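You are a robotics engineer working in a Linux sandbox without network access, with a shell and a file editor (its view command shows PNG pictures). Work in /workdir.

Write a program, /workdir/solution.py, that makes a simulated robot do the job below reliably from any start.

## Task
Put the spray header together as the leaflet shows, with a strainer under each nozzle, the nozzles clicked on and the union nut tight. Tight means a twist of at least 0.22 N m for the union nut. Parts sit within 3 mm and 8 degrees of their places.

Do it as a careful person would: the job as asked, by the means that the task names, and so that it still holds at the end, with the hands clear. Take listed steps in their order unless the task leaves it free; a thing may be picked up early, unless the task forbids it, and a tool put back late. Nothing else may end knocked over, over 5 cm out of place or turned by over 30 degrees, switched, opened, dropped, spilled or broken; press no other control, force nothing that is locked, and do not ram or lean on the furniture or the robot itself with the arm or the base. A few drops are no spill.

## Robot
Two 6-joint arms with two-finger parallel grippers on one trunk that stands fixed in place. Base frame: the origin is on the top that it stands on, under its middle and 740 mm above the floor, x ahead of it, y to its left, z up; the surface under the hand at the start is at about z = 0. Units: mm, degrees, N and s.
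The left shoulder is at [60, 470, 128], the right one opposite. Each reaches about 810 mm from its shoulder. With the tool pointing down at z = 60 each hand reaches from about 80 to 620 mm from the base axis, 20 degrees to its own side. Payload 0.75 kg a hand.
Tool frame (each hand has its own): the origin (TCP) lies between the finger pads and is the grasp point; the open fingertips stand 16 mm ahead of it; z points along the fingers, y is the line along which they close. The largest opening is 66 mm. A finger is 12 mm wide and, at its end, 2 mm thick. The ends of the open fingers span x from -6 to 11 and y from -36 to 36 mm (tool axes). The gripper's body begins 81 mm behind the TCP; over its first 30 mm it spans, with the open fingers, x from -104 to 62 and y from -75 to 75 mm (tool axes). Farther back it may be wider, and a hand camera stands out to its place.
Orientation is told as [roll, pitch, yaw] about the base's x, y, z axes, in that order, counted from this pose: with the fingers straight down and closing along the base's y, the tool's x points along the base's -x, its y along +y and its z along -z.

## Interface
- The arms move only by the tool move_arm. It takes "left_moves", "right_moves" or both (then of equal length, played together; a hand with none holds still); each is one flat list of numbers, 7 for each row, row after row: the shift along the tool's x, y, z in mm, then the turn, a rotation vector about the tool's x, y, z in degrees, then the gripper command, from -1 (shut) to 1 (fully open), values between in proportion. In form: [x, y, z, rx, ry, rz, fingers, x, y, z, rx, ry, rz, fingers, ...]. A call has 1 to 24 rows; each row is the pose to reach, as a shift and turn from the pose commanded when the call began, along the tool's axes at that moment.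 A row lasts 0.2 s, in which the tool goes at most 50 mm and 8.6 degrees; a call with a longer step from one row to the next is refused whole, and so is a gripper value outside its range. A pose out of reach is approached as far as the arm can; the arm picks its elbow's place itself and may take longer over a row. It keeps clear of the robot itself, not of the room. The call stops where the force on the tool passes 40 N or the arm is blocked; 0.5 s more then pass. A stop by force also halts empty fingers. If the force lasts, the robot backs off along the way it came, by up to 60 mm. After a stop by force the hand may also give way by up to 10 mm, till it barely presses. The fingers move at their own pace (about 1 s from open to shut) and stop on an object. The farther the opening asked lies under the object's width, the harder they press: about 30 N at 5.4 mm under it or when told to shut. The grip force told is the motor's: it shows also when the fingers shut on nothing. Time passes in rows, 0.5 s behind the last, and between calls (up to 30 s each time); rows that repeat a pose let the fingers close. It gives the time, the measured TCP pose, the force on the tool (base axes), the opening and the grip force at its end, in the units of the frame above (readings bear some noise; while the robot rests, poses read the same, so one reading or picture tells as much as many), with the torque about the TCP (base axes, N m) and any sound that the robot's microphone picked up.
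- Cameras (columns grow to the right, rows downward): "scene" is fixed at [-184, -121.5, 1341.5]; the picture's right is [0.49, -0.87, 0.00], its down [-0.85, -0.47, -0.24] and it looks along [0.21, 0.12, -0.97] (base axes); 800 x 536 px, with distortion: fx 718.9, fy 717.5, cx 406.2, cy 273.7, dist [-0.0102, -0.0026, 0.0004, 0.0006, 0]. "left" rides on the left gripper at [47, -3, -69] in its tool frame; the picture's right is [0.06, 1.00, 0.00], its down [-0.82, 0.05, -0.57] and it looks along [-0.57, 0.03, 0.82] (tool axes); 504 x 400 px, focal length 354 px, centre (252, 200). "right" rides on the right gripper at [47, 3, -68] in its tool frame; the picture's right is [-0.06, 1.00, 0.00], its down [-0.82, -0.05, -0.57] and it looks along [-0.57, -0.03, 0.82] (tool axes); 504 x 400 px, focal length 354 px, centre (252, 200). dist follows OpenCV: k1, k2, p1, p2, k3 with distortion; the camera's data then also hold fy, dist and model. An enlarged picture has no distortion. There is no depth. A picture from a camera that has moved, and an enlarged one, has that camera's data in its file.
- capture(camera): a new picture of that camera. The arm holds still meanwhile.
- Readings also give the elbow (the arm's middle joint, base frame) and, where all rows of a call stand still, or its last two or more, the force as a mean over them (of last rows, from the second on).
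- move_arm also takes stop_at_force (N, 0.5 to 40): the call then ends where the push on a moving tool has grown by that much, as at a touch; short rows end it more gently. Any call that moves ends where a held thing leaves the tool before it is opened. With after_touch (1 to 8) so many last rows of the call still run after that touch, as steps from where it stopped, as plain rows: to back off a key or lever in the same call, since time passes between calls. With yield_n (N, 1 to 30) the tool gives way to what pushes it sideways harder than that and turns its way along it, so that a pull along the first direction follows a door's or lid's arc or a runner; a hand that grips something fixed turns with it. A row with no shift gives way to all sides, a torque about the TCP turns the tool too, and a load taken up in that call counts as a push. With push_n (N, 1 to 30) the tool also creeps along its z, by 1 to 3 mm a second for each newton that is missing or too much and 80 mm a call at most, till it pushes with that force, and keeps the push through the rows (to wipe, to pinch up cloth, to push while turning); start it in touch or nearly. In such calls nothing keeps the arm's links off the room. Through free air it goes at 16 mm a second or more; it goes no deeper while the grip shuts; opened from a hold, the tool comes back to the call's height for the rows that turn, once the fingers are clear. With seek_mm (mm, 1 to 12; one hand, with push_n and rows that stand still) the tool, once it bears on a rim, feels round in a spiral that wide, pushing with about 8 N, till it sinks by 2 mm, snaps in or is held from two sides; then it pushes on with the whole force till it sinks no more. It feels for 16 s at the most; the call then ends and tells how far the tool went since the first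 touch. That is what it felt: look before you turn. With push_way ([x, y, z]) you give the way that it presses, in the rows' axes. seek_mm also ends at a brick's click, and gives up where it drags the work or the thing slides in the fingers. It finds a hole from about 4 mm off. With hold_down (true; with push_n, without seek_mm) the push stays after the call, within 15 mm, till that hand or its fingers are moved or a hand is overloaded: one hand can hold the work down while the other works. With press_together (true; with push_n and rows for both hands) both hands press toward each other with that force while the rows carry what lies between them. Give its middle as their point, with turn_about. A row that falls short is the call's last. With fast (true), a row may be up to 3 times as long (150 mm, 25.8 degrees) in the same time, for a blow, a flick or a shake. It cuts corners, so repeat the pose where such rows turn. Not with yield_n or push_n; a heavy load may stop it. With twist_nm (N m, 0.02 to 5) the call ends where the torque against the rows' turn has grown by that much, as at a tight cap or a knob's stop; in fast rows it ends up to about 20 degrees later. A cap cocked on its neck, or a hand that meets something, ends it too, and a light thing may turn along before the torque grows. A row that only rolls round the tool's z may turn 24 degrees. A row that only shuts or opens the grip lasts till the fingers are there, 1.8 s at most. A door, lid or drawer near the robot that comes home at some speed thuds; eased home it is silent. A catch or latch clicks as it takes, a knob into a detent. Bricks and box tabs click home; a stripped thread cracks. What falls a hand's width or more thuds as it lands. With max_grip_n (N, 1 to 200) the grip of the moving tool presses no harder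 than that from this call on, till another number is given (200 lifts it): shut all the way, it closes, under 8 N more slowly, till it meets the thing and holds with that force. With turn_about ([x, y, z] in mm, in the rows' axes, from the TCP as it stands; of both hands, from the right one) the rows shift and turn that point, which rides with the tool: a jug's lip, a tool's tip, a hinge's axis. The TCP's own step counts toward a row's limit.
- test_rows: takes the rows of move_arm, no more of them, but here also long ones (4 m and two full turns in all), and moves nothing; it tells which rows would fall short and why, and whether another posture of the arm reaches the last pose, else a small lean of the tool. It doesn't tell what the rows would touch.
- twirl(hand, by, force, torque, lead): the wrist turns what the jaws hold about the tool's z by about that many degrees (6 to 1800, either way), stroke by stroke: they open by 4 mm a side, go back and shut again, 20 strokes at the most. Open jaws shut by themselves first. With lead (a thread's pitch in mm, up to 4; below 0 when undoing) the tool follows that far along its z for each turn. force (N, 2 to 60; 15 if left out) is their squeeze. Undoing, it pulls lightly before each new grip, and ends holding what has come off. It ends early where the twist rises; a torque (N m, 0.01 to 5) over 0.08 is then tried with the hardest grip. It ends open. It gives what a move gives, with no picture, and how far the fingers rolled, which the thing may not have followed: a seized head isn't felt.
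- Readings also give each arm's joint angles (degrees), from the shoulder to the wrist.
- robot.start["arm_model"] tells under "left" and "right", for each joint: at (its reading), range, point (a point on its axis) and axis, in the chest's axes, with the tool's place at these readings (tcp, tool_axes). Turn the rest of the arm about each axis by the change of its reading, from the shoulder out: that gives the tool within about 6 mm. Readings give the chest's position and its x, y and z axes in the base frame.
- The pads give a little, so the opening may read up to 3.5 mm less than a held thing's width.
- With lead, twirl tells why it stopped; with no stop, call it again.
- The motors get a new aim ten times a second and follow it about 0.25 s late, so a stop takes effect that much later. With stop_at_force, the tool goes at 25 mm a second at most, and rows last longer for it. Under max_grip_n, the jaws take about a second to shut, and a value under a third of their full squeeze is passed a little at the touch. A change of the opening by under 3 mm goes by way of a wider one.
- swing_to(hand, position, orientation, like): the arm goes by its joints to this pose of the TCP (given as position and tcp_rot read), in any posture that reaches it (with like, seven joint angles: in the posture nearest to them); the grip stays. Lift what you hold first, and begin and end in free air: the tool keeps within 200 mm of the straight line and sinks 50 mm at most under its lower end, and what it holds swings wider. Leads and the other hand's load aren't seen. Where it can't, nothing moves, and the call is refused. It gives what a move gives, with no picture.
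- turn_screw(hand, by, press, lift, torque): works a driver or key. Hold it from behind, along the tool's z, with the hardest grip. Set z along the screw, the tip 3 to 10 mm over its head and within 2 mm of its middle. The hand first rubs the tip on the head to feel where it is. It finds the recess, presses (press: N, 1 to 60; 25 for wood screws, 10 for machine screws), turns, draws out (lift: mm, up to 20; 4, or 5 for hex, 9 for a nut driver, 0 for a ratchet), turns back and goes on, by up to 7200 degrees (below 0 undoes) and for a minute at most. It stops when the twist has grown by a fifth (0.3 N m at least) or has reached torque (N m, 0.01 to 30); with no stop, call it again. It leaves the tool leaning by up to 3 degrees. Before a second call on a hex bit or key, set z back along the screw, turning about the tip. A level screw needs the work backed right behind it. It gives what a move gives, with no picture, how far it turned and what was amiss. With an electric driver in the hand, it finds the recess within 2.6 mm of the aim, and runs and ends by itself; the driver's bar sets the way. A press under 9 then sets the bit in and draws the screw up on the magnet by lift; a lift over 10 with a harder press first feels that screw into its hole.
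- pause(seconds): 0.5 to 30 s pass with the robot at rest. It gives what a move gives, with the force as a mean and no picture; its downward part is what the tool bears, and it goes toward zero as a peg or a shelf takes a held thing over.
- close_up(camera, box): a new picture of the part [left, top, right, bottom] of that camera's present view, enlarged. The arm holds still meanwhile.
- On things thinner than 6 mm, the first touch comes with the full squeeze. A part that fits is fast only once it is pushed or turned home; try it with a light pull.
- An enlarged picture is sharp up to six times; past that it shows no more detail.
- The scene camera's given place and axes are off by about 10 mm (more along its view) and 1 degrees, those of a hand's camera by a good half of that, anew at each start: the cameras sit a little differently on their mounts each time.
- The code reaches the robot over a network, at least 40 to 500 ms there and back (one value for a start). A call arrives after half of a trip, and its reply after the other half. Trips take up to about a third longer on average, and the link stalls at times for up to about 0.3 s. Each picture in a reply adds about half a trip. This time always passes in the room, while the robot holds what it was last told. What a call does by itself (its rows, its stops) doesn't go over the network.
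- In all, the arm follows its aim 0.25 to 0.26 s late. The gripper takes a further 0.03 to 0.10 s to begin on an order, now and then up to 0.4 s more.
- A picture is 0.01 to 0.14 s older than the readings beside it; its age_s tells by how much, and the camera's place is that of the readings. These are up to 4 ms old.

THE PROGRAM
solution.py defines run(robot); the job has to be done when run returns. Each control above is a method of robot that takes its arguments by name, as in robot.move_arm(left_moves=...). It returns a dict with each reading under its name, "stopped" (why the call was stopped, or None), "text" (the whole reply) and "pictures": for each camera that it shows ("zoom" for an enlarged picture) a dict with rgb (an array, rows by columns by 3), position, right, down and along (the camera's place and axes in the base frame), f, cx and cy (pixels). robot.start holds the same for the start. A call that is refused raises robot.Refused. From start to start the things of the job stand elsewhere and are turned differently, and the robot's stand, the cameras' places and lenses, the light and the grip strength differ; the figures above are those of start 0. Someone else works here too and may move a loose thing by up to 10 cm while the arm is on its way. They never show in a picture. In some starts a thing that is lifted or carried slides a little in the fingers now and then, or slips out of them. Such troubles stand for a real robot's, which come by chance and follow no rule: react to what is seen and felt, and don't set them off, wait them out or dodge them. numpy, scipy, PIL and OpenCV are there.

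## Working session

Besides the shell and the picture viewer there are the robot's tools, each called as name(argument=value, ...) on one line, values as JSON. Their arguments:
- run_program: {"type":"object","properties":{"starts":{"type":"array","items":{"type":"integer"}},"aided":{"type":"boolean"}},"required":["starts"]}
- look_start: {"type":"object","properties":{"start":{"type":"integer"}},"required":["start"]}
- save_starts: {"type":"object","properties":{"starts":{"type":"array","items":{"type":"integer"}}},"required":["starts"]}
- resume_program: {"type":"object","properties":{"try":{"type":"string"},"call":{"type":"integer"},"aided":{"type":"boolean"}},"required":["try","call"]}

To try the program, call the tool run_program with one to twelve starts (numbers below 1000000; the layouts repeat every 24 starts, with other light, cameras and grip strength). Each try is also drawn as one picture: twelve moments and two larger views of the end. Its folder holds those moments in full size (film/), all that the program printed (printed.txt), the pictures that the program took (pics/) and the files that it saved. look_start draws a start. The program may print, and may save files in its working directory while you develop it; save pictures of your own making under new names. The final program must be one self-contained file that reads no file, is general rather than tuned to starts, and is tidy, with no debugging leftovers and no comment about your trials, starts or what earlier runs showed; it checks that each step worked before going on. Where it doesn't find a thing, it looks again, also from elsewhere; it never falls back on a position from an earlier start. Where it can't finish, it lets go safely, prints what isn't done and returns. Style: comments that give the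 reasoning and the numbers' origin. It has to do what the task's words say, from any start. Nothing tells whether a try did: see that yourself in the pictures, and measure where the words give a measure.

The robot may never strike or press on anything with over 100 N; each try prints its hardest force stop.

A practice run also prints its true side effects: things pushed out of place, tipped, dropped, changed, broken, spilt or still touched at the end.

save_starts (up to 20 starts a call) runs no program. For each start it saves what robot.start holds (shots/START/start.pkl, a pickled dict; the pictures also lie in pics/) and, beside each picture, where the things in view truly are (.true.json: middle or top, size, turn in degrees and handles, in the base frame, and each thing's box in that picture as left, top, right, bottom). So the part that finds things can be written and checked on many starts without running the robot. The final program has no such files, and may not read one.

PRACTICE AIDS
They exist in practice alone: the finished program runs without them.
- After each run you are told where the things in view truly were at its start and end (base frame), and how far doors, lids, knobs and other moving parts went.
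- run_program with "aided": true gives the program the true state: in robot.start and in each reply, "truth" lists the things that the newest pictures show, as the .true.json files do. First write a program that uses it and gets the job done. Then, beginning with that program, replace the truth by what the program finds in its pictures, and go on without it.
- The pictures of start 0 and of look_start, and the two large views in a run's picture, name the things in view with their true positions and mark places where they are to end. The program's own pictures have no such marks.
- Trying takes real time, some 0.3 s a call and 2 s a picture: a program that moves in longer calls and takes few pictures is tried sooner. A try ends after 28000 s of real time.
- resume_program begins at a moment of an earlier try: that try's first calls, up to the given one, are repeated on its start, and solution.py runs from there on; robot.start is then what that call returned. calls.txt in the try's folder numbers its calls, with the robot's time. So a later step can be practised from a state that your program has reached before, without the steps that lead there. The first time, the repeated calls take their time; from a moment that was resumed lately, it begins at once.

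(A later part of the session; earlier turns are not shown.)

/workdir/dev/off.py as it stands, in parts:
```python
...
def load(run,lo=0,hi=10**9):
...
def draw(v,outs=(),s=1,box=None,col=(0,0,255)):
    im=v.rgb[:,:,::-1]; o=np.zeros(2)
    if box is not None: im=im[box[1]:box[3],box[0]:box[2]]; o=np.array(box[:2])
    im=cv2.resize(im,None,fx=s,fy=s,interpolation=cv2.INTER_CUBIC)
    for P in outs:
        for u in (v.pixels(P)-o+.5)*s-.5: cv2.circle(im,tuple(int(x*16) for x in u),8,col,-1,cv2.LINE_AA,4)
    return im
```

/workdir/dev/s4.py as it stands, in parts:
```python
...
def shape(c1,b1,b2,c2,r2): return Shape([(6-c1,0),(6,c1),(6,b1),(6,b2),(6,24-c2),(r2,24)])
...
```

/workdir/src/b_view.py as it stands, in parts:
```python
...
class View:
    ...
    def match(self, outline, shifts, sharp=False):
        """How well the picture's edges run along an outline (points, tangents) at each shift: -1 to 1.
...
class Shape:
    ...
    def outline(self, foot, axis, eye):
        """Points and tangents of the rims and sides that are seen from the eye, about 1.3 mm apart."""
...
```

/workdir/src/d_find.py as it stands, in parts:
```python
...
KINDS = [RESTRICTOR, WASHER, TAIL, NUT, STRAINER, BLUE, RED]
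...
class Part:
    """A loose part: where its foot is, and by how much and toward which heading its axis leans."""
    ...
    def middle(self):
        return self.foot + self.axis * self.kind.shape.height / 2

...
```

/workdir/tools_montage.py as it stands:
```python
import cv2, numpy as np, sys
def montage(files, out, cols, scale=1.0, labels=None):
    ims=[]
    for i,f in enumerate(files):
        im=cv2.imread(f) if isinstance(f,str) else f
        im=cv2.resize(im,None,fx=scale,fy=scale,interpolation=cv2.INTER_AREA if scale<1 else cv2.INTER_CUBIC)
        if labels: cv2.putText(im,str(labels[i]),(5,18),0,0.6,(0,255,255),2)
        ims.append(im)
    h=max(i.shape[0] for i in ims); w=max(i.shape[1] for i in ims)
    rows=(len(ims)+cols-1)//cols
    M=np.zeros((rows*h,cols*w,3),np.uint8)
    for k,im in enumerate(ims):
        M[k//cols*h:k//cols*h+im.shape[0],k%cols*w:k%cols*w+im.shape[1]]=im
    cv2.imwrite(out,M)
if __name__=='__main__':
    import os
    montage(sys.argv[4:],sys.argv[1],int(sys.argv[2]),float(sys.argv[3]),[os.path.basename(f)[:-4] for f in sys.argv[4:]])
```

run_program(starts=[6,7,8,9,10,11], aided=true)

```text
start 6: the program ran to its end; ended at 2104 s after 829 calls; force stops 0; side effects: none; picture: runs/041_start6/film.png
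truly, at the start (base frame, mm): spray header middle [230.0, 111.0, 20.0], turned -94.0 degrees; jet strainer middle [205.0, 410.0, 16.0], turned 68.0 degrees; jet strainer middle [245.0, 393.0, 16.0], turned 68.0 degrees; jet strainer middle [286.0, 377.0, 16.0], turned 68.0 degrees; jet strainer middle [327.0, 361.0, 16.0], turned 68.0 degrees; jet strainer middle [188.0, 369.0, 16.0], turned 68.0 degrees; jet strainer middle [229.0, 352.0, 16.0], turned 68.0 degrees; jet strainer middle [270.0, 336.0, 16.0], turned 68.0 degrees; jet strainer middle [311.0, 320.0, 16.0], turned 68.0 degrees; flow restrictor middle [349.0, 179.0, 14.0], turned 65.0 degrees; sealing washer middle [345.0, 123.0, 4.0], turned 78.0 degrees; hose tail middle [345.0, 55.0, 22.0], turned 102.0 degrees; red nozzle middle [139.0, -83.0, 17.0], turned 97.0 degrees; blue nozzle middle [208.0, -189.0, 17.0], turned 64.0 degrees; blue nozzle middle [213.0, -292.0, 17.0], turned 122.0 degrees; red nozzle middle [324.0, -114.0, 17.0], turned 64.0 degrees
truly, at the end (base frame, mm): spray header middle [230.0, 111.0, 20.0], turned -94.0 degrees; jet strainer middle [257.0, 287.0, 6.0], turned 105.0 degrees; jet strainer middle [242.0, 396.0, 16.0], turned 69.0 degrees; jet strainer middle [284.0, 328.0, 25.0], turned 69.0 degrees; jet strainer middle [324.0, 364.0, 16.0], turned 69.0 degrees; jet strainer middle [185.0, 370.0, 16.0], turned 69.0 degrees; jet strainer middle [226.0, 354.0, 16.0], turned 69.0 degrees; jet strainer middle [267.0, 339.0, 16.0], turned 69.0 degrees; jet strainer middle [308.0, 323.0, 16.0], turned 69.0 degrees; flow restrictor middle [397.0, 138.0, 16.0], turned 67.0 degrees; sealing washer middle [346.0, 123.0, 4.0], turned 78.0 degrees; hose tail middle [308.0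, 107.0, 13.0], turned 174.0 degrees; red nozzle middle [76.0, -99.0, 17.0], turned 97.0 degrees; blue nozzle middle [226.0, -82.0, 17.0], turned 28.0 degrees; blue nozzle middle [153.0, -220.0, 14.0], turned -161.0 degrees; red nozzle middle [324.0, -114.0, 17.0], turned 64.0 degrees
[829 2103] U [829 2103] UNDONE ['hose tail'] ['blue nozzle', 'flow restrictor'] 3

start 7: the program ran to its end; ended at 1094 s after 587 calls; force stops 0; side effects: none; picture: runs/041_start7/film.png
truly, at the start (base frame, mm): spray header middle [170.0, 80.0, 20.0], turned -91.0 degrees; jet strainer middle [247.0, 416.0, 16.0], turned 50.0 degrees; jet strainer middle [281.0, 387.0, 16.0], turned 50.0 degrees; jet strainer middle [315.0, 359.0, 16.0], turned 50.0 degrees; jet strainer middle [348.0, 331.0, 16.0], turned 50.0 degrees; jet strainer middle [219.0, 382.0, 16.0], turned 50.0 degrees; jet strainer middle [253.0, 354.0, 16.0], turned 50.0 degrees; jet strainer middle [286.0, 325.0, 16.0], turned 50.0 degrees; jet strainer middle [320.0, 297.0, 16.0], turned 50.0 degrees; flow restrictor middle [367.0, 190.0, 14.0], turned 120.0 degrees; sealing washer middle [286.0, 103.0, 4.0], turned 67.0 degrees; hose tail middle [361.0, 53.0, 22.0], turned 67.0 degrees; red nozzle middle [118.0, -96.0, 17.0], turned 107.0 degrees; blue nozzle middle [301.0, -52.0, 17.0], turned 95.0 degrees; blue nozzle middle [157.0, -271.0, 17.0], turned 119.0 degrees; red nozzle middle [182.0, -97.0, 17.0], turned 64.0 degrees
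truly, at the end (base frame, mm): spray header middle [170.0, 80.0, 20.0], turned -91.0 degrees; jet strainer middle [240.0, 419.0, 16.0], turned 50.0 degrees; jet strainer middle [63.0, 121.0, 12.0], turned 153.0 degrees; jet strainer middle [307.0, 363.0, 16.0], turned 50.0 degrees; jet strainer middle [341.0, 335.0, 16.0], turned 50.0 degrees; jet strainer middle [211.0, 385.0, 16.0], turned 50.0 degrees; jet strainer middle [245.0, 357.0, 16.0], turned 50.0 degrees; jet strainer middle [279.0, 330.0, 16.0], turned 49.0 degrees; jet strainer middle [343.0, 135.0, 12.0], turned 19.0 degrees; flow restrictor middle [16.0, 56.0, 8.0], turned 100.0 degrees; sealing washer middle [286.0, 103.0, 4.0], turned 67.0 degrees; hose tail middle [331.0, 71.0, 22.0], turned 59.0 degrees; red nozzle middle [115.0, -97.0, 17.0], turned 107.0 degrees; blue nozzle middle [301.0, -52.0, 17.0], turned 95.0 degrees; blue nozzle middle [157.0, -271.0, 17.0], turned 119.0 degrees; red nozzle middle [240.0, -119.0, 17.0], turned -170.0 degrees
[587 1094] U [587 1094] UNDONE [] ['blue nozzle', 'flow restrictor'] 0

start 8: the program ran to its end; ended at 3047 s after 1501 calls; force stops 2, the hardest at 48 N; side effects: none; picture: runs/041_start8/film.png
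truly, at the start (base frame, mm): spray header middle [203.0, 102.0, 20.0], turned -109.0 degrees; jet strainer middle [234.0, 359.0, 16.0], turned 103.0 degrees; jet strainer middle [277.0, 368.0, 16.0], turned 103.0 degrees; jet strainer middle [320.0, 378.0, 16.0], turned 103.0 degrees; jet strainer middle [363.0, 387.0, 16.0], turned 103.0 degrees; jet strainer middle [244.0, 316.0, 16.0], turned 103.0 degrees; jet strainer middle [287.0, 325.0, 16.0], turned 103.0 degrees; jet strainer middle [330.0, 335.0, 16.0], turned 103.0 degrees; jet strainer middle [373.0, 345.0, 16.0], turned 103.0 degrees; flow restrictor middle [329.0, 179.0, 14.0], turned 98.0 degrees; sealing washer middle [346.0, 111.0, 4.0], turned 89.0 degrees; hose tail middle [343.0, 59.0, 22.0], turned 78.0 degrees; blue nozzle middle [322.0, -158.0, 17.0], turned 107.0 degrees; blue nozzle middle [121.0, -265.0, 17.0], turned 108.0 degrees; red nozzle middle [132.0, -187.0, 17.0], turned 63.0 degrees; blue nozzle middle [205.0, -214.0, 17.0], turned 63.0 degrees
truly, at the end (base frame, mm): spray header middle [203.0, 102.0, 20.0], turned -109.0 degrees; jet strainer middle [231.0, 361.0, 16.0], turned 103.0 degrees; jet strainer middle [171.0, 356.0, 12.0], turned 98.0 degrees; jet strainer middle [316.0, 381.0, 16.0], turned 103.0 degrees; jet strainer middle [359.0, 391.0, 16.0], turned 103.0 degrees; jet strainer middle [241.0, 318.0, 16.0], turned 103.0 degrees; jet strainer middle [284.0, 328.0, 16.0], turned 103.0 degrees; jet strainer middle [327.0, 338.0, 16.0], turned 103.0 degrees; jet strainer middle [78.0, 223.0, 6.0], turned -45.0 degrees; flow restrictor middle [303.0, 108.0, 8.0], turned -9.0 degrees; sealing washer middle [346.0, 111.0, 4.0], turned 89.0 degrees; hose tail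 middle [366.0, -20.0, 13.0], turned 177.0 degrees; blue nozzle middle [322.0, -158.0, 17.0], turned 107.0 degrees; red nozzle middle [171.0, -25.0, 17.0], turned 92.0 degrees; red nozzle middle [132.0, -187.0, 17.0], turned 63.0 degrees; blue nozzle middle [203.0, -220.0, 17.0], turned 64.0 degrees
[1501 3047]  [1501 3047] UNDONE ['hose tail', 'strainer'] ['flow restrictor'] 3

start 9: the program ran to its end; ended at 1145 s after 610 calls; force stops 0; side effects: none; picture: runs/041_start9/film.png
truly, at the start (base frame, mm): spray header middle [174.0, 23.0, 20.0], turned -73.0 degrees; jet strainer middle [44.0, 310.0, 16.0], turned 107.0 degrees; jet strainer middle [86.0, 323.0, 16.0], turned 107.0 degrees; jet strainer middle [128.0, 337.0, 16.0], turned 107.0 degrees; jet strainer middle [170.0, 350.0, 16.0], turned 107.0 degrees; jet strainer middle [57.0, 268.0, 16.0], turned 107.0 degrees; jet strainer middle [99.0, 281.0, 16.0], turned 107.0 degrees; jet strainer middle [141.0, 295.0, 16.0], turned 107.0 degrees; jet strainer middle [183.0, 308.0, 16.0], turned 107.0 degrees; flow restrictor middle [335.0, 151.0, 14.0], turned 55.0 degrees; sealing washer middle [369.0, 108.0, 4.0], turned 94.0 degrees; hose tail middle [327.0, 0.0, 22.0], turned 82.0 degrees; red nozzle middle [38.0, -121.0, 17.0], turned 120.0 degrees; blue nozzle middle [118.0, -169.0, 17.0], turned 84.0 degrees; blue nozzle middle [260.0, -309.0, 17.0], turned 90.0 degrees; red nozzle middle [222.0, -165.0, 17.0], turned 89.0 degrees
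truly, at the end (base frame, mm): spray header middle [199.0, 87.0, 20.0], turned -73.0 degrees; jet strainer middle [179.0, 292.0, 25.0], turned -150.0 degrees; jet strainer middle [86.0, 327.0, 16.0], turned 106.0 degrees; jet strainer middle [129.0, 339.0, 16.0], turned 106.0 degrees; jet strainer middle [171.0, 351.0, 16.0], turned 106.0 degrees; jet strainer middle [56.0, 272.0, 16.0], turned 106.0 degrees; jet strainer middle [180.0, 221.0, 12.0], turned 164.0 degrees; jet strainer middle [141.0, 297.0, 16.0], turned 106.0 degrees; jet strainer middle [183.0, 308.0, 16.0], turned 119.0 degrees; flow restrictor middle [304.0, 136.0, 14.0], turned 116.0 degrees; sealing washer middle [369.0, 108.0, 4.0], turned 94.0 degrees; hose tail middle [303.0, 3.0, 22.0], turned 73.0 degrees; red nozzle middle [30.0, -119.0, 17.0], turned 127.0 degrees; blue nozzle middle [49.0, -30.0, 14.0], turned 26.0 degrees; blue nozzle middle [260.0, -309.0, 17.0], turned 90.0 degrees; red nozzle middle [235.0, -162.0, 17.0], turned 72.0 degrees
[610 1145] U [610 1145] UNDONE [] ['blue nozzle'] 0

start 10: the program ran to its end; ended at 920 s after 559 calls; force stops 0; side effects: blue nozzle is still touched; picture: runs/041_start10/film.png
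truly, at the start (base frame, mm): spray header middle [222.0, -89.0, 20.0], turned -83.0 degrees; jet strainer middle [224.0, 176.0, 16.0], turned 80.0 degrees; jet strainer middle [267.0, 169.0, 16.0], turned 80.0 degrees; jet strainer middle [310.0, 161.0, 16.0], turned 80.0 degrees; jet strainer middle [354.0, 154.0, 16.0], turned 80.0 degrees; jet strainer middle [216.0, 133.0, 16.0], turned 80.0 degrees; jet strainer middle [260.0, 125.0, 16.0], turned 80.0 degrees; jet strainer middle [303.0, 118.0, 16.0], turned 80.0 degrees; jet strainer middle [346.0, 111.0, 16.0], turned 80.0 degrees; flow restrictor middle [351.0, 9.0, 14.0], turned 97.0 degrees; sealing washer middle [345.0, -55.0, 4.0], turned 102.0 degrees; hose tail middle [340.0, -139.0, 22.0], turned 75.0 degrees; red nozzle middle [16.0, -201.0, 17.0], turned 91.0 degrees; blue nozzle middle [111.0, -316.0, 17.0], turned 119.0 degrees; blue nozzle middle [227.0, -375.0, 17.0], turned 95.0 degrees; red nozzle middle [212.0, -272.0, 17.0], turned 107.0 degrees
truly, at the end (base frame, mm): spray header middle [222.0, -89.0, 20.0], turned -83.0 degrees; jet strainer middle [220.0, 180.0, 16.0], turned 81.0 degrees; jet strainer middle [267.0, 182.0, 19.0], turned 6.0 degrees; jet strainer middle [307.0, 166.0, 16.0], turned 81.0 degrees; jet strainer middle [350.0, 159.0, 16.0], turned 81.0 degrees; jet strainer middle [213.0, 137.0, 16.0], turned 81.0 degrees; jet strainer middle [257.0, 130.0, 16.0], turned 81.0 degrees; jet strainer middle [300.0, 123.0, 16.0], turned 77.0 degrees; jet strainer middle [392.0, 18.0, 6.0], turned 157.0 degrees; flow restrictor middle [245.0, 1.0, 32.0], turned 86.0 degrees; sealing washer middle [345.0, -55.0, 4.0], turned 102.0 degrees; hose tail middle [304.0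, -133.0, 22.0], turned 93.0 degrees; blue nozzle middle [111.0, -317.0, 17.0], turned 119.0 degrees; blue nozzle middle [227.0, -375.0, 17.0], turned 95.0 degrees; red nozzle middle [212.0, -272.0, 17.0], turned 107.0 degrees; red nozzle middle [49.0, -279.0, 17.0], turned 79.0 degrees
[559 910] Tr py", line 1435, in put
    raise Trouble(f"there is no room to put the {grip.kind.name} down")
<run_path>.Trouble: there is no room to put the blue nozzle down

start 11: the program ran to its end; ended at 1904 s after 881 calls; force stops 0; side effects: none; picture: runs/041_start11/film.png
truly, at the start (base frame, mm): spray header middle [200.0, 60.0, 20.0], turned -88.0 degrees; jet strainer middle [191.0, 349.0, 16.0], turned 99.0 degrees; jet strainer middle [234.0, 356.0, 16.0], turned 99.0 degrees; jet strainer middle [277.0, 363.0, 16.0], turned 99.0 degrees; jet strainer middle [321.0, 370.0, 16.0], turned 99.0 degrees; jet strainer middle [198.0, 306.0, 16.0], turned 99.0 degrees; jet strainer middle [241.0, 313.0, 16.0], turned 99.0 degrees; jet strainer middle [285.0, 320.0, 16.0], turned 99.0 degrees; jet strainer middle [328.0, 327.0, 16.0], turned 99.0 degrees; flow restrictor middle [287.0, 248.0, 14.0], turned 87.0 degrees; sealing washer middle [314.0, 189.0, 4.0], turned 80.0 degrees; hose tail middle [314.0, 68.0, 22.0], turned 78.0 degrees; red nozzle middle [84.0, -58.0, 17.0], turned 71.0 degrees; blue nozzle middle [227.0, -194.0, 17.0], turned 90.0 degrees; blue nozzle middle [142.0, -124.0, 17.0], turned 104.0 degrees; red nozzle middle [322.0, -116.0, 17.0], turned 68.0 degrees
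truly, at the end (base frame, mm): 
[881 1904] U [881 1904] UNDONE ['strainer'] [] 1
```

```bash
cd /workdir; cat > dev/nt.py <<'E'
# compact notes of the recovery part
import re,sys
for run in sys.argv[1:]:
    print('==',run); on=False; ls=open(f'/workdir/runs/{run}/notes.txt').read().split('\n')
    last=max([i for i,l in enumerate(ls) if 'DROP' in l],default=0)
    for l in ls[last+1:]:
        l=re.sub(r'(\d)\.\d*(?=[ \],)])',lambda m:m[0] if re.match(r'0\.',m[0]) and False else m[0],l)
        m=re.match(r'\[(\d+) \d+\] found (.*?) \[(.*?)\] (\d+) (\S+) (\S+) (.*)',l)
        if m and m[4]=='0' and (float(m[6])<=.62 or re.search(r'\], [0-5]\)\]$',l) or m[7]=='[]' and 'nozzle' in m[2] or 'nut' in m[2]): continue
        if m and m[4]!='0' and float(m[6])<.45 and not re.search(r'\], (\d\d+)\)\]$',l): continue
        if 'WANTED' in l: l=l[:l.index(']',l.index('WANTED'))+1]
        l=re.sub(r'^\[(\d+) \d+\]',r'\1',l)
        l=re.sub(r'\[[-\d. ,]+\]',lambda m:'['+' '.join('%.0f'%float(x) for x in m[0][1:-1].replace(',',' ').split())+']',l)
        l=l.replace('array','').replace("'",'').replace('flow restrictor','restr').replace('jet strainer','str').replace(' nozzle','').replace('hose ','')
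        print(l[:150])
E
python3 dev/nt.py 041_start7 041_start9 041_start10 041_start11
```

```text
== 041_start7
210 pick blue right 0 [142 -211 12 0 0 72] 0.0 [-5 -11 0] Grip 0
210 TROUBLE the blue is not at [142 -211]
307 found blue [134 -77 14] 90 128 0.5 [(red, [115 -97 17], 0)]
308 found red [225 -119 14] 90 270 0.8 [(red, [226 -118 14], 88)]
312 found blue [131 -77 14] 90 135 0.59 [(red, [115 -97 17], 0)]
320 found strainer [115 286 6] 90 146 0.58 [(str, [120 286 6], 90)]
323 found strainer [289 341 20] 90 0 0.65 [(str, [295 341 19], 90)]
324 found strainer [115 286 6] 90 146 0.55 [(str, [120 286 6], 90)]
330 found blue [132 -76 14] 90 135 0.6 [(red, [115 -97 17], 0)]
333 found blue [131 -77 14] 90 135 0.54 [(red, [115 -97 17], 0)]
340 found blue [131 -77 14] 90 135 0.64 [(red, [115 -97 17], 0)]
351 found restr [13 53 8] 90 11 0.73 [(restr, [16 56 8], 90)]
381 found strainer [115 285 6] 90 146 0.6 [(str, [120 286 6], 90)]
389 found strainer [115 285 6] 90 146 0.69 [(str, [120 286 6], 90)]
389 WANTED []
404 ROUTE strainer [115 285 6] 90 (left, Grip, 90, ([114 285 3 0 0 -34])) 2.88
407 pick strainer left 90 [114 285 3 0 0 -34] 0.68 [-0 -0 0] Grip 0
419   felt -2.16 [(str, [120 286 6], 90, [-2 14], 54.0)]
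420   grip 10.6 [-2 -2 -2 -0 0]
424 put [60 100 0] [59 101 1 0 0 -45] True
433   stands 1.28 0.71 [59 99 6] 90 135 [(str, [62 101 6], 90, [-2 14], 44.0)]
436 ROUTE strainer [59 99 6] 90 (left, Grip, 40, ([60 98 4 0 -50 -45])) 2.48
438 pick strainer left 40 [60 98 4 0 -50 -45] 0.79 [0 -1 0] Grip 0
449   felt 2.75 [(str, [62 101 6], 90, [-2 14], 44.0)]
450   grip 10.6 [2 -0 2 -3 -3]
454 put [280 -140 0] [280 -139 9 0 40 80] False
462 put [360 0 0] [360 1 9 0 40 108] False
470 put [60 120 0] [60 121 9 0 40 75] True
480   stands 1.7 0.81 [62 119 12] 0 0 [(str, [63 121 12], 0, [0 24], 153.0)]
480 ROUTE restr [13 53 8] 90 None 0.19
480 ROUTE blue [131 -77 14] 90 None 0.16
481 ROUTE strainer [289 341 20] 90 (left, EndGrip, 90, ([289 341 17 0 -20 -90])) 0.31
484 pick strainer left 90 [289 341 17 0 -20 -90] 0.51 [1 4 0] EndGrip 0
495   felt -2.47 [(str, [281 329 16], 0, [4 28], 49.0)]
496   grip 22.8 [0 -0 -2 0 -0]
499 put [160 -160 0] [160 -160 1 0 -20 -90] False
503 put [320 160 0] [320 160 1 0 -20 0] True
513   stands 1.58 0.59 [322 160 6] 90 90 [(str, [325 158 6], 90, [-1 13], 179.0)]
517 ROUTE strainer [322 160 6] 90 (left, Grip, -55, ([322 159 4 0 35 90])) 3.85
520 pick strainer left -55 [322 159 4 0 35 90] 0.61 [2 2 0] Grip 0
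530   felt 0.03 [(str, [325 158 6], 90, [-1 13], 179.0)]
531   grip 10.6 [-3 -3 0 -1 2]
535 put [340 140 0] [340 138 9 0 -55 -80] True
547   stands -0.29 0.78 [341 139 12] 0 0 [(str, [343 135 12], 0, [0 24], 19.0)]
547 ROUTE restr [13 53 8] 90 None 0.28
547 ROUTE blue [131 -77 14] 90 None 0.24
553 ROUTE red [225 -119 14] 90 (right, Grip, 40, ([225 -118 12 0 -50 90])) 2.27
556 pick red right 40 [225 -118 12 0 -50 90] 0.85 [2 3 0] Grip 0
568   felt -2.42 [(red, [226 -118 14], 88, [-5 32], -1.0)]
569   grip 25.2 [1 -1 -2 -0 -0]
573 put [240 -120 0] [238 -116 17 0 40 -57] True
586   stands -0.61 0.89 [241 -118 16] 0 0 [(red, [240 -119 17], 0, [0 33], -170.0)]
586 ROUTE restr [13 53 8] 90 None 0.33
586 ROUTE blue [131 -77 14] 90 None 0.25
587 UNDONE [] [blue, restr] 0

== 041_start9
360 found strainer [177 222 12] 0 0 0.78 [(str, [180 221 12], 180)]
394 found strainer [180 289 12] 0 0 0.71 [(str, [179 292 25], 180)]
449 found restr [232 145 32] 90 52 0.88 [(restr, [236 146 32], 89)]
453 found blue [49 -40 41] 151 71 0.41 [(blue, [49 -30 14], 90)]
456 found blue [186 -345 14] 90 98 0.78 []
486 found blue [45 -30 14] 90 296 0.72 [(blue, [49 -30 14], 90)]
486 WANTED []
486 ROUTE blue [45 -30 14] 90 None 0.27
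501 ROUTE blue [186 -345 14] 90 (right, Grip, -55, ([186 -346 12 0 35 98])) 3.65
503 pick blue right -55 [186 -346 12 0 35 98] 0.74 [-0 2 0] Grip 0
515   felt -3.85 [(blue, [260 -309 17], 0, [0 33], 90.0)]
516   grip 26.1 [-1 0 -4 -0 0]
519 put [120 -60 0] [119 -53 17 0 -55 97] False
522 put [140 -100 0] [141 -94 17 0 -55 78] False
525 put [180 -120 0] [185 -116 17 0 -55 41] True
538   stands -0.91 0.82 [182 -116 16] 0 0 [(red, [235 -162 17], 0, [0 33], 72.0)]
538 ROUTE blue [45 -30 14] 90 None 0.26
540 ROUTE restr [232 145 32] 90 (left, EndGrip, 90, ([232 145 28 0 0 -38])) 0.56
543 pick restr left 90 [232 145 28 0 0 -38] 0.73 [0 -0 0] EndGrip 0
551   felt -3.53 [(restr, [236 146 32], 89, [21 43], -37.0)]
552   grip 27.2 [-1 2 -4 0 0]
556 put [300 140 0] [298 140 -0 0 0 0] True
566   stands -0.11 0.76 [300 139 8] 90 90 [(restr, [304 140 8], 90, [-3 19], 0.0)]
572 ROUTE restr [300 139 8] 90 (left, Grip, -55, ([300 139 6 0 35 90])) 2.23
575 pick restr left -55 [300 139 6 0 35 90] 0.76 [2 3 0] Grip 0
587   felt -2.7 [(restr, [304 140 8], 90, [-3 19], 0.0)]
588   grip 14.9 [-2 -2 -3 -1 2]
593 put [80 80 0] [84 77 12 0 -55 -42] False
596 put [300 140 0] [299 135 12 0 -55 -99] True
608   stands -1.96 0.95 [301 136 14] 0 0 [(restr, [304 136 14], 180, [0 28], 116.0)]
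608 ROUTE blue [45 -30 14] 90 None 0.27
610 UNDONE [] [blue] 0

== 041_start10
336 found restr [249 -0 22] 90 -4 0.83 [(restr, [245 1 32], 91)]
337 found strainer [263 -20 6] 90 162 0.32 [(restr, [245 1 32], 91)]
341 found strainer [272 179 20] 90 101 0.6 [(str, [267 182 19], 91)]
345 found strainer [271 178 20] 90 101 0.73 [(str, [267 182 19], 91)]
349 found blue [15 -148 17] 151 87 0.66 []
355 found blue [321 -388 17] 151 131 0.68 []
391 found strainer [251 29 30] 90 158 0.24 [(restr, [245 1 32], 91)]
422 found strainer [394 13 6] 90 67 0.71 [(str, [392 18 6], 90)]
422 WANTED []
422 ROUTE strainer [394 13 6] 90 None 0.14
428 ROUTE blue [321 -388 17] 151 (right, Grip, 125, ([321 -389 13 0 -26 -49])) 0.87
430 pick blue right 125 [321 -389 13 0 -26 -49] 0.86 [1 -0 0] Grip -4
440   felt -3.49 [(blue, [227 -375 17], 0, [0 33], 95.0)]
441   grip 27.0 [-1 -1 -4 -0 0]
447 put [120 -200 0] [120 -193 9 0 35 -90] False
468 put [80 -200 0] [75 -205 9 0 35 45] False
489 put [100 100 0] [95 105 9 0 35 -45] False
496 put [140 140 0] [135 145 9 0 35 -45] False
503 put [80 140 0] [75 145 9 0 35 -45] False
505 TROUBLE there is no room to put the blue down
510 put [100 -80 0] [95 -75 9 0 35 -45] False
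515 put [80 -120 0] [75 -115 9 0 35 -45] False
520 put [100 -160 0] [95 -155 9 0 35 -45] False
531 put [320 80 0] [320 87 9 0 35 -90] False
535 TROUBLE there is no room to put the blue down
547 TROUBLE there is no room to put the blue down
559 Traceback (most recent call last):
  File "solution.py", line 1782, in run
    standup(b)
    ~~~~~~~^^^
  File "solution.py", line 1776, in standup
    b.free_hands(); note(UNDONE,[k.name for k in b.wanted()],[p.kind.name for p in b.parts if p.tilt],troubles)
    ~~~~~~~~~~~~^^
  File "solution.py", line 1649, in free_hands
    self.put(arm)
    ~~~~~~~~^^^^^
  File "solution.py", line 1435, in put
    raise Trouble(f"there is no room to put the {grip.kind.name} down")
<run_path>.Trouble: there is no room to put the blue down


== 041_start11
208 found red [198 108 16] 0 0 0.86 [(str, [188 125 6], 90)]
294 found tail [356 131 13] 96 142 0.65 [(tail, [358 130 13], 96)]
295 found blue [280 99 14] 90 289 0.78 []
311 found restr [193 252 8] 90 -4 0.83 [(restr, [197 253 8], 90)]
321 found strainer [366 295 6] 90 124 0.68 [(str, [371 293 6], 90)]
400 WANTED [strainer]
404 ROUTE strainer [366 295 6] 90 (left, Grip, -55, ([367 295 4 0 35 124])) 1.73
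408 pick strainer left -55 [367 295 4 0 35 124] 0.64 [-1 4 0] Grip 0
417   felt 0.14 [(str, [371 293 6], 90, [-2 14], 32.0)]
418   grip 10.9 [4 4 0 -2 1]
424 put [80 180 0] [82 179 12 0 -55 -41] True
435   stands -4.7 0.81 [76 176 12] 0 0 []
440 ROUTE restr [193 252 8] 90 (left, Grip, -55, ([193 252 6 0 35 -4])) 2.75
443 pick restr left -55 [193 252 6 0 35 -4] 0.84 [-2 0 0] Grip 0
453   felt -1.81 []
454   grip 14.7 [-0 0 -2 0 0]
457 put [80 60 0] [82 56 13 0 -55 -57] False
460 put [80 100 0] [84 98 13 0 -55 -27] False
463 put [100 140 0] [103 137 13 0 -55 -53] False
466 put [220 260 0] [216 259 13 0 -55 -173] True
477   stands 0.26 0.47 [220 260 14] 0 0 []
477 TROUBLE the restr did not stay where it was put
482 found washer [311 190 4] 0 0 0.8 []
485 found restr [220 259 14] 0 0 0.93 []
486 found strainer [186 307 16] 0 0 0.63 []
487 found strainer [229 315 16] 0 0 0.74 []
508 found strainer [77 175 12] 0 0 0.66 []
511 found strainer [222 357 16] 0 0 0.63 []
512 found strainer [178 350 16] 0 0 0.69 []
513 found strainer [308 373 16] 0 0 0.73 []
514 found strainer [265 365 16] 0 0 0.71 []
572 found tail [356 131 13] 96 142 0.65 []
573 found blue [281 99 14] 90 289 0.77 []
680 WANTED [strainer]
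682 ROUTE blue [281 99 14] 90 (left, EndGrip, 90, ([281 99 7 0 -20 -161])) 0.61
686 pick blue left 90 [281 99 7 0 -20 -161] 0.77 [-0 1 0] EndGrip 0
697   felt -2.53 []
698   grip 31.5 [-0 1 -3 -0 -0]
703 put [100 220 0] [100 220 4 0 -20 45] False
707 put [60 220 0] [60 220 4 0 -20 -90] True
718   stands 0.0 0.74 [56 222 14] 90 0 []
724 ROUTE blue [56 222 14] 90 (left, Grip, -55, ([56 222 12 0 35 0])) 1.64
727 pick blue left -55 [56 222 12 0 35 0] 0.69 [-1 0 0] Grip 0
740   felt -3.49 []
741   grip 26.1 [-0 -1 -4 -0 -0]
745 put [60 140 0] [58 134 16 0 -55 -105] True
763   stands -4.08 0.86 [62 131 16] 0 0 []
770 ROUTE tail [356 131 13] 96 (left, Grip, 70, ([356 132 10 0 -26 -38])) 4.63
773 pick tail left 70 [356 132 10 0 -26 -38] 0.78 [-0 -1 0] Grip 0
777   felt -3.94 []
778   grip 21.9 [-1 0 -4 0 1]
781 put [320 80 0] [320 82 5 0 -26 -90] True
787   stands -0.58 0.82 [320 78 13] 96 90 []
797 ROUTE tail [320 78 13] 96 (left, Grip, 90, ([320 80 10 0 -6 -90])) 2.69
799 pick tail left 90 [320 80 10 0 -6 -90] 0.73 [-1 -0 0] Grip 0
810   felt -2.48 []
811   grip 21.8 [-0 -1 -3 0 -0]
816 put [320 100 0] [320 101 7 0 -6 -90] True
827   stands 0.3 0.74 [321 98 13] 96 90 []
834 ROUTE tail [321 98 13] 96 (left, Grip, 40, ([321 98 11 0 -56 -90])) 1.98
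836 pick tail left 40 [321 98 11 0 -56 -90] 0.81 [1 1 0] Grip 0
850   felt -4.18 []
851   grip 21.8 [0 -1 -3 0 -0]
865 put [300 80 0] [299 75 21 0 40 77] True
880   stands -4.96 0.89 [298 76 22] 0 0 []
881 UNDONE [strainer] [] 1
```

```bash
cd /workdir; python3 dev/nt.py 041_start6 041_start8 | cut -c1-170 | awk '!(/ put .*False/)' | head -120
```

```text
== 041_start6
310 found blue [147 -218 14] 90 289 0.7 [(blue, [153 -220 14], 90)]
328 found tail [302 109 13] 96 71 0.58 [(tail, [308 107 13], 96)]
329 found restr [388 138 22] 90 3 0.65 [(restr, [397 138 16], 34)]
343 found blue [270 -439 14] 90 75 0.7 [(blue, [278 -441 14], 88)]
367 found tail [302 110 13] 96 71 0.58 [(tail, [308 107 13], 96)]
368 found tail [302 110 13] 96 71 0.59 [(tail, [308 107 13], 96)]
388 found tail [303 108 13] 96 71 0.42 [(tail, [308 107 13], 96)]
398 WANTED [tail]
417 ROUTE blue [270 -439 14] 90 (right, Grip, -55, ([270 -439 12 0 35 75])) 3.31
420 pick blue right -55 [270 -439 12 0 35 75] 0.75 [1 1 0] Grip 0
432   felt -3.85 [(blue, [278 -441 14], 88, [-5 32], -9.0)]
433   grip 25.5 [0 -1 -4 -0 -0]
436 put [220 -80 0] [224 -75 16 0 -55 53] True
446   stands 2.76 0.83 [221 -77 16] 0 0 [(blue, [226 -82 17], 0, [0 33], 28.0)]
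449 ROUTE restr [388 138 22] 90 (left, Grip, 90, ([389 138 19 0 0 -177])) 0.75
453 pick restr left 90 [389 138 19 0 0 -177] 0.3 [1 3 -14] Grip -8
453 TROUBLE the restr is not at [374 137]
551 found blue [147 -218 14] 90 289 0.7 [(blue, [153 -220 14], 90)]
567 found tail [302 109 13] 96 71 0.56 [(tail, [308 107 13], 96)]
568 found restr [397 142 8] 90 4 0.64 [(restr, [397 138 16], 34)]
600 found tail [198 415 13] 96 248 0.45 []
604 found tail [302 110 13] 96 71 0.56 [(tail, [308 107 13], 96)]
624 found tail [303 108 13] 96 71 0.43 [(tail, [308 107 13], 96)]
634 WANTED [tail]
637 ROUTE restr [397 142 8] 90 (left, Grip, 90, ([399 142 5 0 0 -176])) 0.67
640 pick restr left 90 [399 142 5 0 0 -176] 0.21 [0 -3 0] Grip -4
640 TROUBLE the restr is not at [383 141]
739 found blue [147 -218 14] 90 289 0.71 [(blue, [153 -220 14], 90)]
756 found tail [302 109 13] 96 71 0.57 [(tail, [308 107 13], 96)]
757 found restr [388 138 22] 90 3 0.67 [(restr, [397 138 16], 34)]
793 found tail [302 110 13] 96 71 0.58 [(tail, [308 107 13], 96)]
794 found tail [302 110 13] 96 71 0.57 [(tail, [308 107 13], 96)]
822 WANTED [tail]
825 ROUTE restr [388 138 22] 90 (left, EndGrip, 90, ([388 138 18 0 0 -87])) 0.77
828 pick restr left 90 [388 138 18 0 0 -87] 0.44 [-1 9 10] EndGrip -12
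828 TROUBLE the restr is not at [374 137]
829 UNDONE [tail] [blue, restr] 3

== 041_start8
302 found tail [97 126 37] 96 289 0.2 [(str, [95 130 6], 90)]
306 found strainer [99 129 6] 90 27 0.55 [(str, [95 130 6], 90)]
309 found restr [309 105 8] 90 79 0.74 [(restr, [303 108 8], 90)]
319 found tail [371 -25 13] 96 86 0.6 [(tail, [366 -20 13], 96)]
330 found tail [105 120 27] 96 293 0.22 [(str, [95 130 6], 90)]
335 found strainer [99 128 6] 90 27 0.57 [(str, [95 130 6], 90)]
344 found tail [362 -31 27] 96 87 0.43 [(tail, [366 -20 13], 96)]
364 found tail [104 114 13] 96 277 0.21 [(str, [95 130 6], 90)]
367 found strainer [99 128 6] 90 30 0.6 [(str, [95 130 6], 90)]
400 found strainer [99 128 6] 90 30 0.62 [(str, [95 130 6], 90)]
403 WANTED [tail]
406 ROUTE strainer [99 128 6] 90 (left, Grip, 90, ([100 128 3 0 0 -150])) 0.83
409 pick strainer left 90 [100 128 3 0 0 -150] 0.61 [-0 1 0] Grip 0
415   felt -2.24 [(str, [95 130 6], 90, [-2 14], -61.0)]
416   grip 10.3 [1 1 -3 -1 0]
433 put [80 220 0] [82 222 0 0 0 -135] True
444   stands 0.36 0.61 [79 220 6] 90 45 [(str, [75 221 6], 90, [-1 13], -45.0)]
449 ROUTE strainer [79 220 6] 90 (left, Grip, -55, ([79 219 4 0 35 45])) 1.82
452 pick strainer left -55 [79 219 4 0 35 45] 0.54 [2 -1 0] Grip 0
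463   felt 1.15 [(str, [75 221 6], 90, [-1 13], -45.0)]
464 TROUBLE the left hand was stopped: stopped in row 1 (left hand): the force on the tool passed its limit at 40 N (the readings are from after the s
575 found strainer [80 221 6] 90 45 0.52 [(str, [76 221 6], 90)]
578 found restr [309 106 8] 90 82 0.79 [(restr, [303 108 8], 90)]
587 found tail [371 -25 13] 96 90 0.58 [(tail, [366 -20 13], 96)]
601 found strainer [80 220 6] 90 45 0.58 [(str, [76 221 6], 90)]
610 found tail [370 -24 13] 96 90 0.45 [(tail, [366 -20 13], 96)]
625 found strainer [78 223 6] 90 45 0.7 [(str, [76 221 6], 90)]
663 WANTED [tail]
669 ROUTE strainer [78 223 6] 90 (left, Grip, 90, ([79 224 3 0 0 -135])) 0.79
672 pick strainer left 90 [79 224 3 0 0 -135] 0.62 [1 -4 0] Grip 0
682   felt -2.28 [(str, [76 221 6], 90, [-1 13], -45.0)]
683   grip 10.9 [-0 -0 -3 0 -0]
686 put [80 220 0] [81 221 0 0 0 -135] True
698   stands 0.28 0.6 [80 220 6] 90 45 [(str, [76 222 6], 90, [-1 13], -45.0)]
703 ROUTE strainer [80 220 6] 90 (left, Grip, 90, ([81 221 3 0 0 -135])) 0.75
705 pick strainer left 90 [81 221 3 0 0 -135] 0.63 [-0 -0 0] Grip 0
718   felt -2.48 [(str, [76 222 6], 90, [-1 13], -45.0)]
719   grip 10.6 [-2 1 -3 -0 0]
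722 put [80 220 0] [80 220 0 0 0 -135] True
733   stands 0.0 0.6 [80 219 6] 90 45 [(str, [77 221 6], 90, [-1 13], -44.0)]
738 ROUTE strainer [80 219 6] 90 (left, Grip, 90, ([81 220 3 0 0 -135])) 0.85
740 pick strainer left 90 [81 220 3 0 0 -135] 0.59 [0 0 0] Grip 0
752   felt -2.52 [(str, [77 221 6], 90, [-1 13], -44.0)]
753   grip 10.8 [0 1 -3 -0 0]
756 put [80 220 0] [81 221 0 0 0 -135] True
767   stands 0.0 0.62 [80 220 6] 90 45 [(str, [76 221 6], 90, [-1 13], -45.0)]
772 ROUTE strainer [80 220 6] 90 (left, Grip, 90, ([81 220 3 0 0 -135])) 0.72
774 pick strainer left 90 [81 220 3 0 0 -135] 0.62 [-0 -0 0] Grip 0
783   felt 8.54 [(str, [76 221 6], 90, [-1 13], -45.0)]
783 TROUBLE something is in the way beside the strainer
892 found strainer [80 221 6] 90 45 0.53 [(str, [76 221 6], 90)]
895 found restr [309 106 8] 90 82 0.77 [(restr, [303 108 8], 90)]
905 found tail [371 -25 13] 96 86 0.59 [(tail, [366 -20 13], 96)]
906 found tail [371 -25 13] 96 90 0.6 [(tail, [366 -20 13], 96)]
921 found strainer [81 220 6] 90 45 0.6 [(str, [76 221 6], 90)]
932 found tail [364 -28 13] 96 282 0.42 [(tail, [366 -20 13], 96)]
945 found strainer [79 224 6] 90 45 0.7 [(str, [76 221 6], 90)]
984 WANTED [tail]
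992 ROUTE strainer [79 224 6] 90 (left, EndGrip, 90, ([79 224 3 0 0 -45])) 2.03
995 pick strainer left 90 [79 224 3 0 0 -45] 0.59 [2 -5 0] EndGrip 0
1006   felt -2.56 [(str, [76 221 6], 90, [-1 13], -45.0)]
1007   grip 22.8 [0 -0 -3 -0 0]
1010 put [80 220 0] [80 220 0 0 0 -45] True
1020   stands -0.02 0.6 [80 220 6] 90 45 [(str, [76 222 6], 90, [-1 13], -45.0)]
1025 ROUTE strainer [80 220 6] 90 (left, EndGrip, 90, ([80 220 3 0 0 -45])) 0.82
1027 pick strainer left 90 [80 220 3 0 0 -45] 0.6 [-0 -0 0] EndGrip 0
1040   felt -2.22 [(str, [76 222 6], 90, [-1 13], -45.0)]
1041   grip 22.9 [0 -1 -3 -0 -0]
1044 put [80 220 0] [80 220 0 0 0 -45] True
1056   stands 0.17 0.58 [81 221 6] 90 45 [(str, [77 222 6], 90, [-1 13], -45.0)]
1061 ROUTE strainer [81 221 6] 90 (left, EndGrip, 90, ([81 221 3 0 0 -45])) 0.74
1063 pick strainer left 90 [81 221 3 0 0 -45] 0.61 [0 -0 0] EndGrip 0
1076   felt -2.66 [(str, [77 222 6], 90, [-1 13], -45.0)]
1077   grip 22.9 [-0 -0 -3 -0 0]
1080 put [80 220 0] [80 220 0 0 0 -45] True
1091   stands 0.3 0.61 [81 221 6] 90 45 [(str, [77 223 6], 90, [-1 13], -45.0)]
1096 ROUTE strainer [81 221 6] 90 (left, EndGrip, 90, ([81 221 3 0 0 -45])) 0.8
1098 pick strainer left 90 [81 221 3 0 0 -45] 0.63 [0 0 0] EndGrip 0
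1111   felt -2.51 [(str, [77 223 6], 90, [-1 13], -45.0)]
1112   grip 22.9 [-1 -0 -3 -0 -0]
```

```bash
cd /workdir; export OMP_NUM_THREADS=1 OPENBLAS_NUM_THREADS=1; rm -f tmp/m.png; cat > dev/y7.py <<'E'
exec(open('/workdir/dev/off.py').read())
import re
def founds(run,lo=0,hi=10**9):
    for l in open(f'/workdir/runs/{run}/notes.txt'):
        m=re.match(r'\[(\d+) \d+\] found (.*?) \[(.*?)\] (\d+) (\S+) (\S+) (.*)',l)
        if m and lo<=int(m[1])<=hi:
            kind=[k for k in KINDS if k.name==m[2]][0]; p=Part(kind,np.zeros(3),int(m[4]),float(m[5])); p.foot=np.array(m[3].split(),float)-p.middle()
            yield int(m[1]),p,float(m[6]),m[7]
if __name__=='__main__':
    ims=[];labs=[]
    for run,ns in (('041_start6',(328,367,329)),('041_start8',(319,306,400)),('041_start7',(320,340)),('041_start11',(294,)),('041_start10',(336,349,422))):
        arms,V,L=load(run,min(ns),max(ns)); V={v.n:v for v in V}
        for n,p,s,_ in founds(run):
            if n in ns: ims.append(draw(V[n],[p.kind.shape.outline(p.foot,p.axis,V[n].eye)[0]],col=(255,0,255))); labs.append(f'{run[-2:]}:{n} {s}')
    montage(ims,'tmp/m.png',4,1,labs)
E
python3 dev/y7.py; python3 - <<'E'
import sys; sys.path[:0]=['/workdir']; from lg import LOG
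import numpy as np
L=LOG('041_start8')
for nm,k,o in L:
    if (453<=o['n']<=465 or 776<=o['n']<=783) and nm=='move_arm': print(o['n'],o['left_position'],o['left_tcp_rot'],o['left_wrist_force'],o['left_gripper_width'],o['stopped'])
E
```

```text
453 [84.6, 227.5, 49.5] [3.6, 38.1, 52.6] [-2.0, 2.7, 3.3] 27.9 None
454 [86.7, 224.8, 44.5] [3.2, 38.1, 52.5] [-2.0, 2.9, 2.0] 27.9 None
455 [88.2, 223.8, 42.3] [3.0, 38.2, 52.4] [-1.8, 2.2, 2.9] 27.9 None
456 [88.5, 224.3, 37.4] [3.0, 38.1, 52.7] [0.5, 0.1, 4.0] 27.9 None
457 [88.6, 223.9, 33.4] [3.2, 37.8, 52.6] [0.4, 1.0, 2.6] 27.9 None
458 [88.5, 224.6, 31.2] [2.8, 37.8, 52.0] [0.7, -0.5, 3.7] 27.9 None
459 [89.1, 224.3, 27.9] [3.4, 38.0, 52.8] [-0.5, -0.2, 2.7] 27.9 None
460 [89.2, 222.7, 26.3] [2.9, 38.1, 52.7] [0.2, 0.3, 3.9] 27.9 None
461 [89.4, 223.4, 24.7] [2.9, 38.1, 52.5] [0.6, -1.9, 4.6] 27.9 None
462 [89.3, 223.5, 23.1] [2.8, 38.2, 52.5] [1.0, 1.0, 6.9] 27.0 None
463 [89.8, 223.2, 23.0] [2.6, 38.4, 52.4] [0.8, 7.6, 21.6] 28.0 None
464 [89.4, 223.4, 23.2] [2.6, 38.3, 52.2] [-1.1, 0.6, 1.8] 11.0 stopped in row 1 (left hand): the force on the tool passed its limit at 40 N (the readings are from after the stop); the commanded pose is now the measured one
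465 [89.7, 223.0, 23.4] [2.6, 38.4, 52.4] [-1.8, 0.8, 1.4] 29.6 None
776 [72.8, 223.1, 47.0] [-2.8, -1.8, -129.3] [0.5, -0.6, 3.6] 26.5 None
777 [73.2, 223.3, 42.9] [-2.7, -1.8, -129.3] [0.2, -0.2, 2.2] 26.5 None
778 [73.3, 223.8, 40.6] [-2.8, -1.7, -129.3] [-0.4, 0.0, 4.6] 26.5 None
779 [73.4, 223.0, 36.6] [-2.8, -1.7, -129.3] [-0.5, -0.3, 4.0] 26.5 None
780 [73.4, 224.2, 36.3] [-3.0, -1.5, -129.0] [0.0, -3.7, -0.4] 26.5 None
781 [73.7, 224.7, 34.4] [-3.0, -1.5, -128.8] [0.6, -0.8, 3.4] 26.5 None
782 [73.3, 225.6, 30.9] [-3.2, -1.2, -129.3] [-0.2, 0.9, 3.1] 26.5 None
783 [73.2, 224.2, 29.1] [-2.9, -1.4, -129.1] [-0.2, -0.7, 3.9] 26.5 None
```

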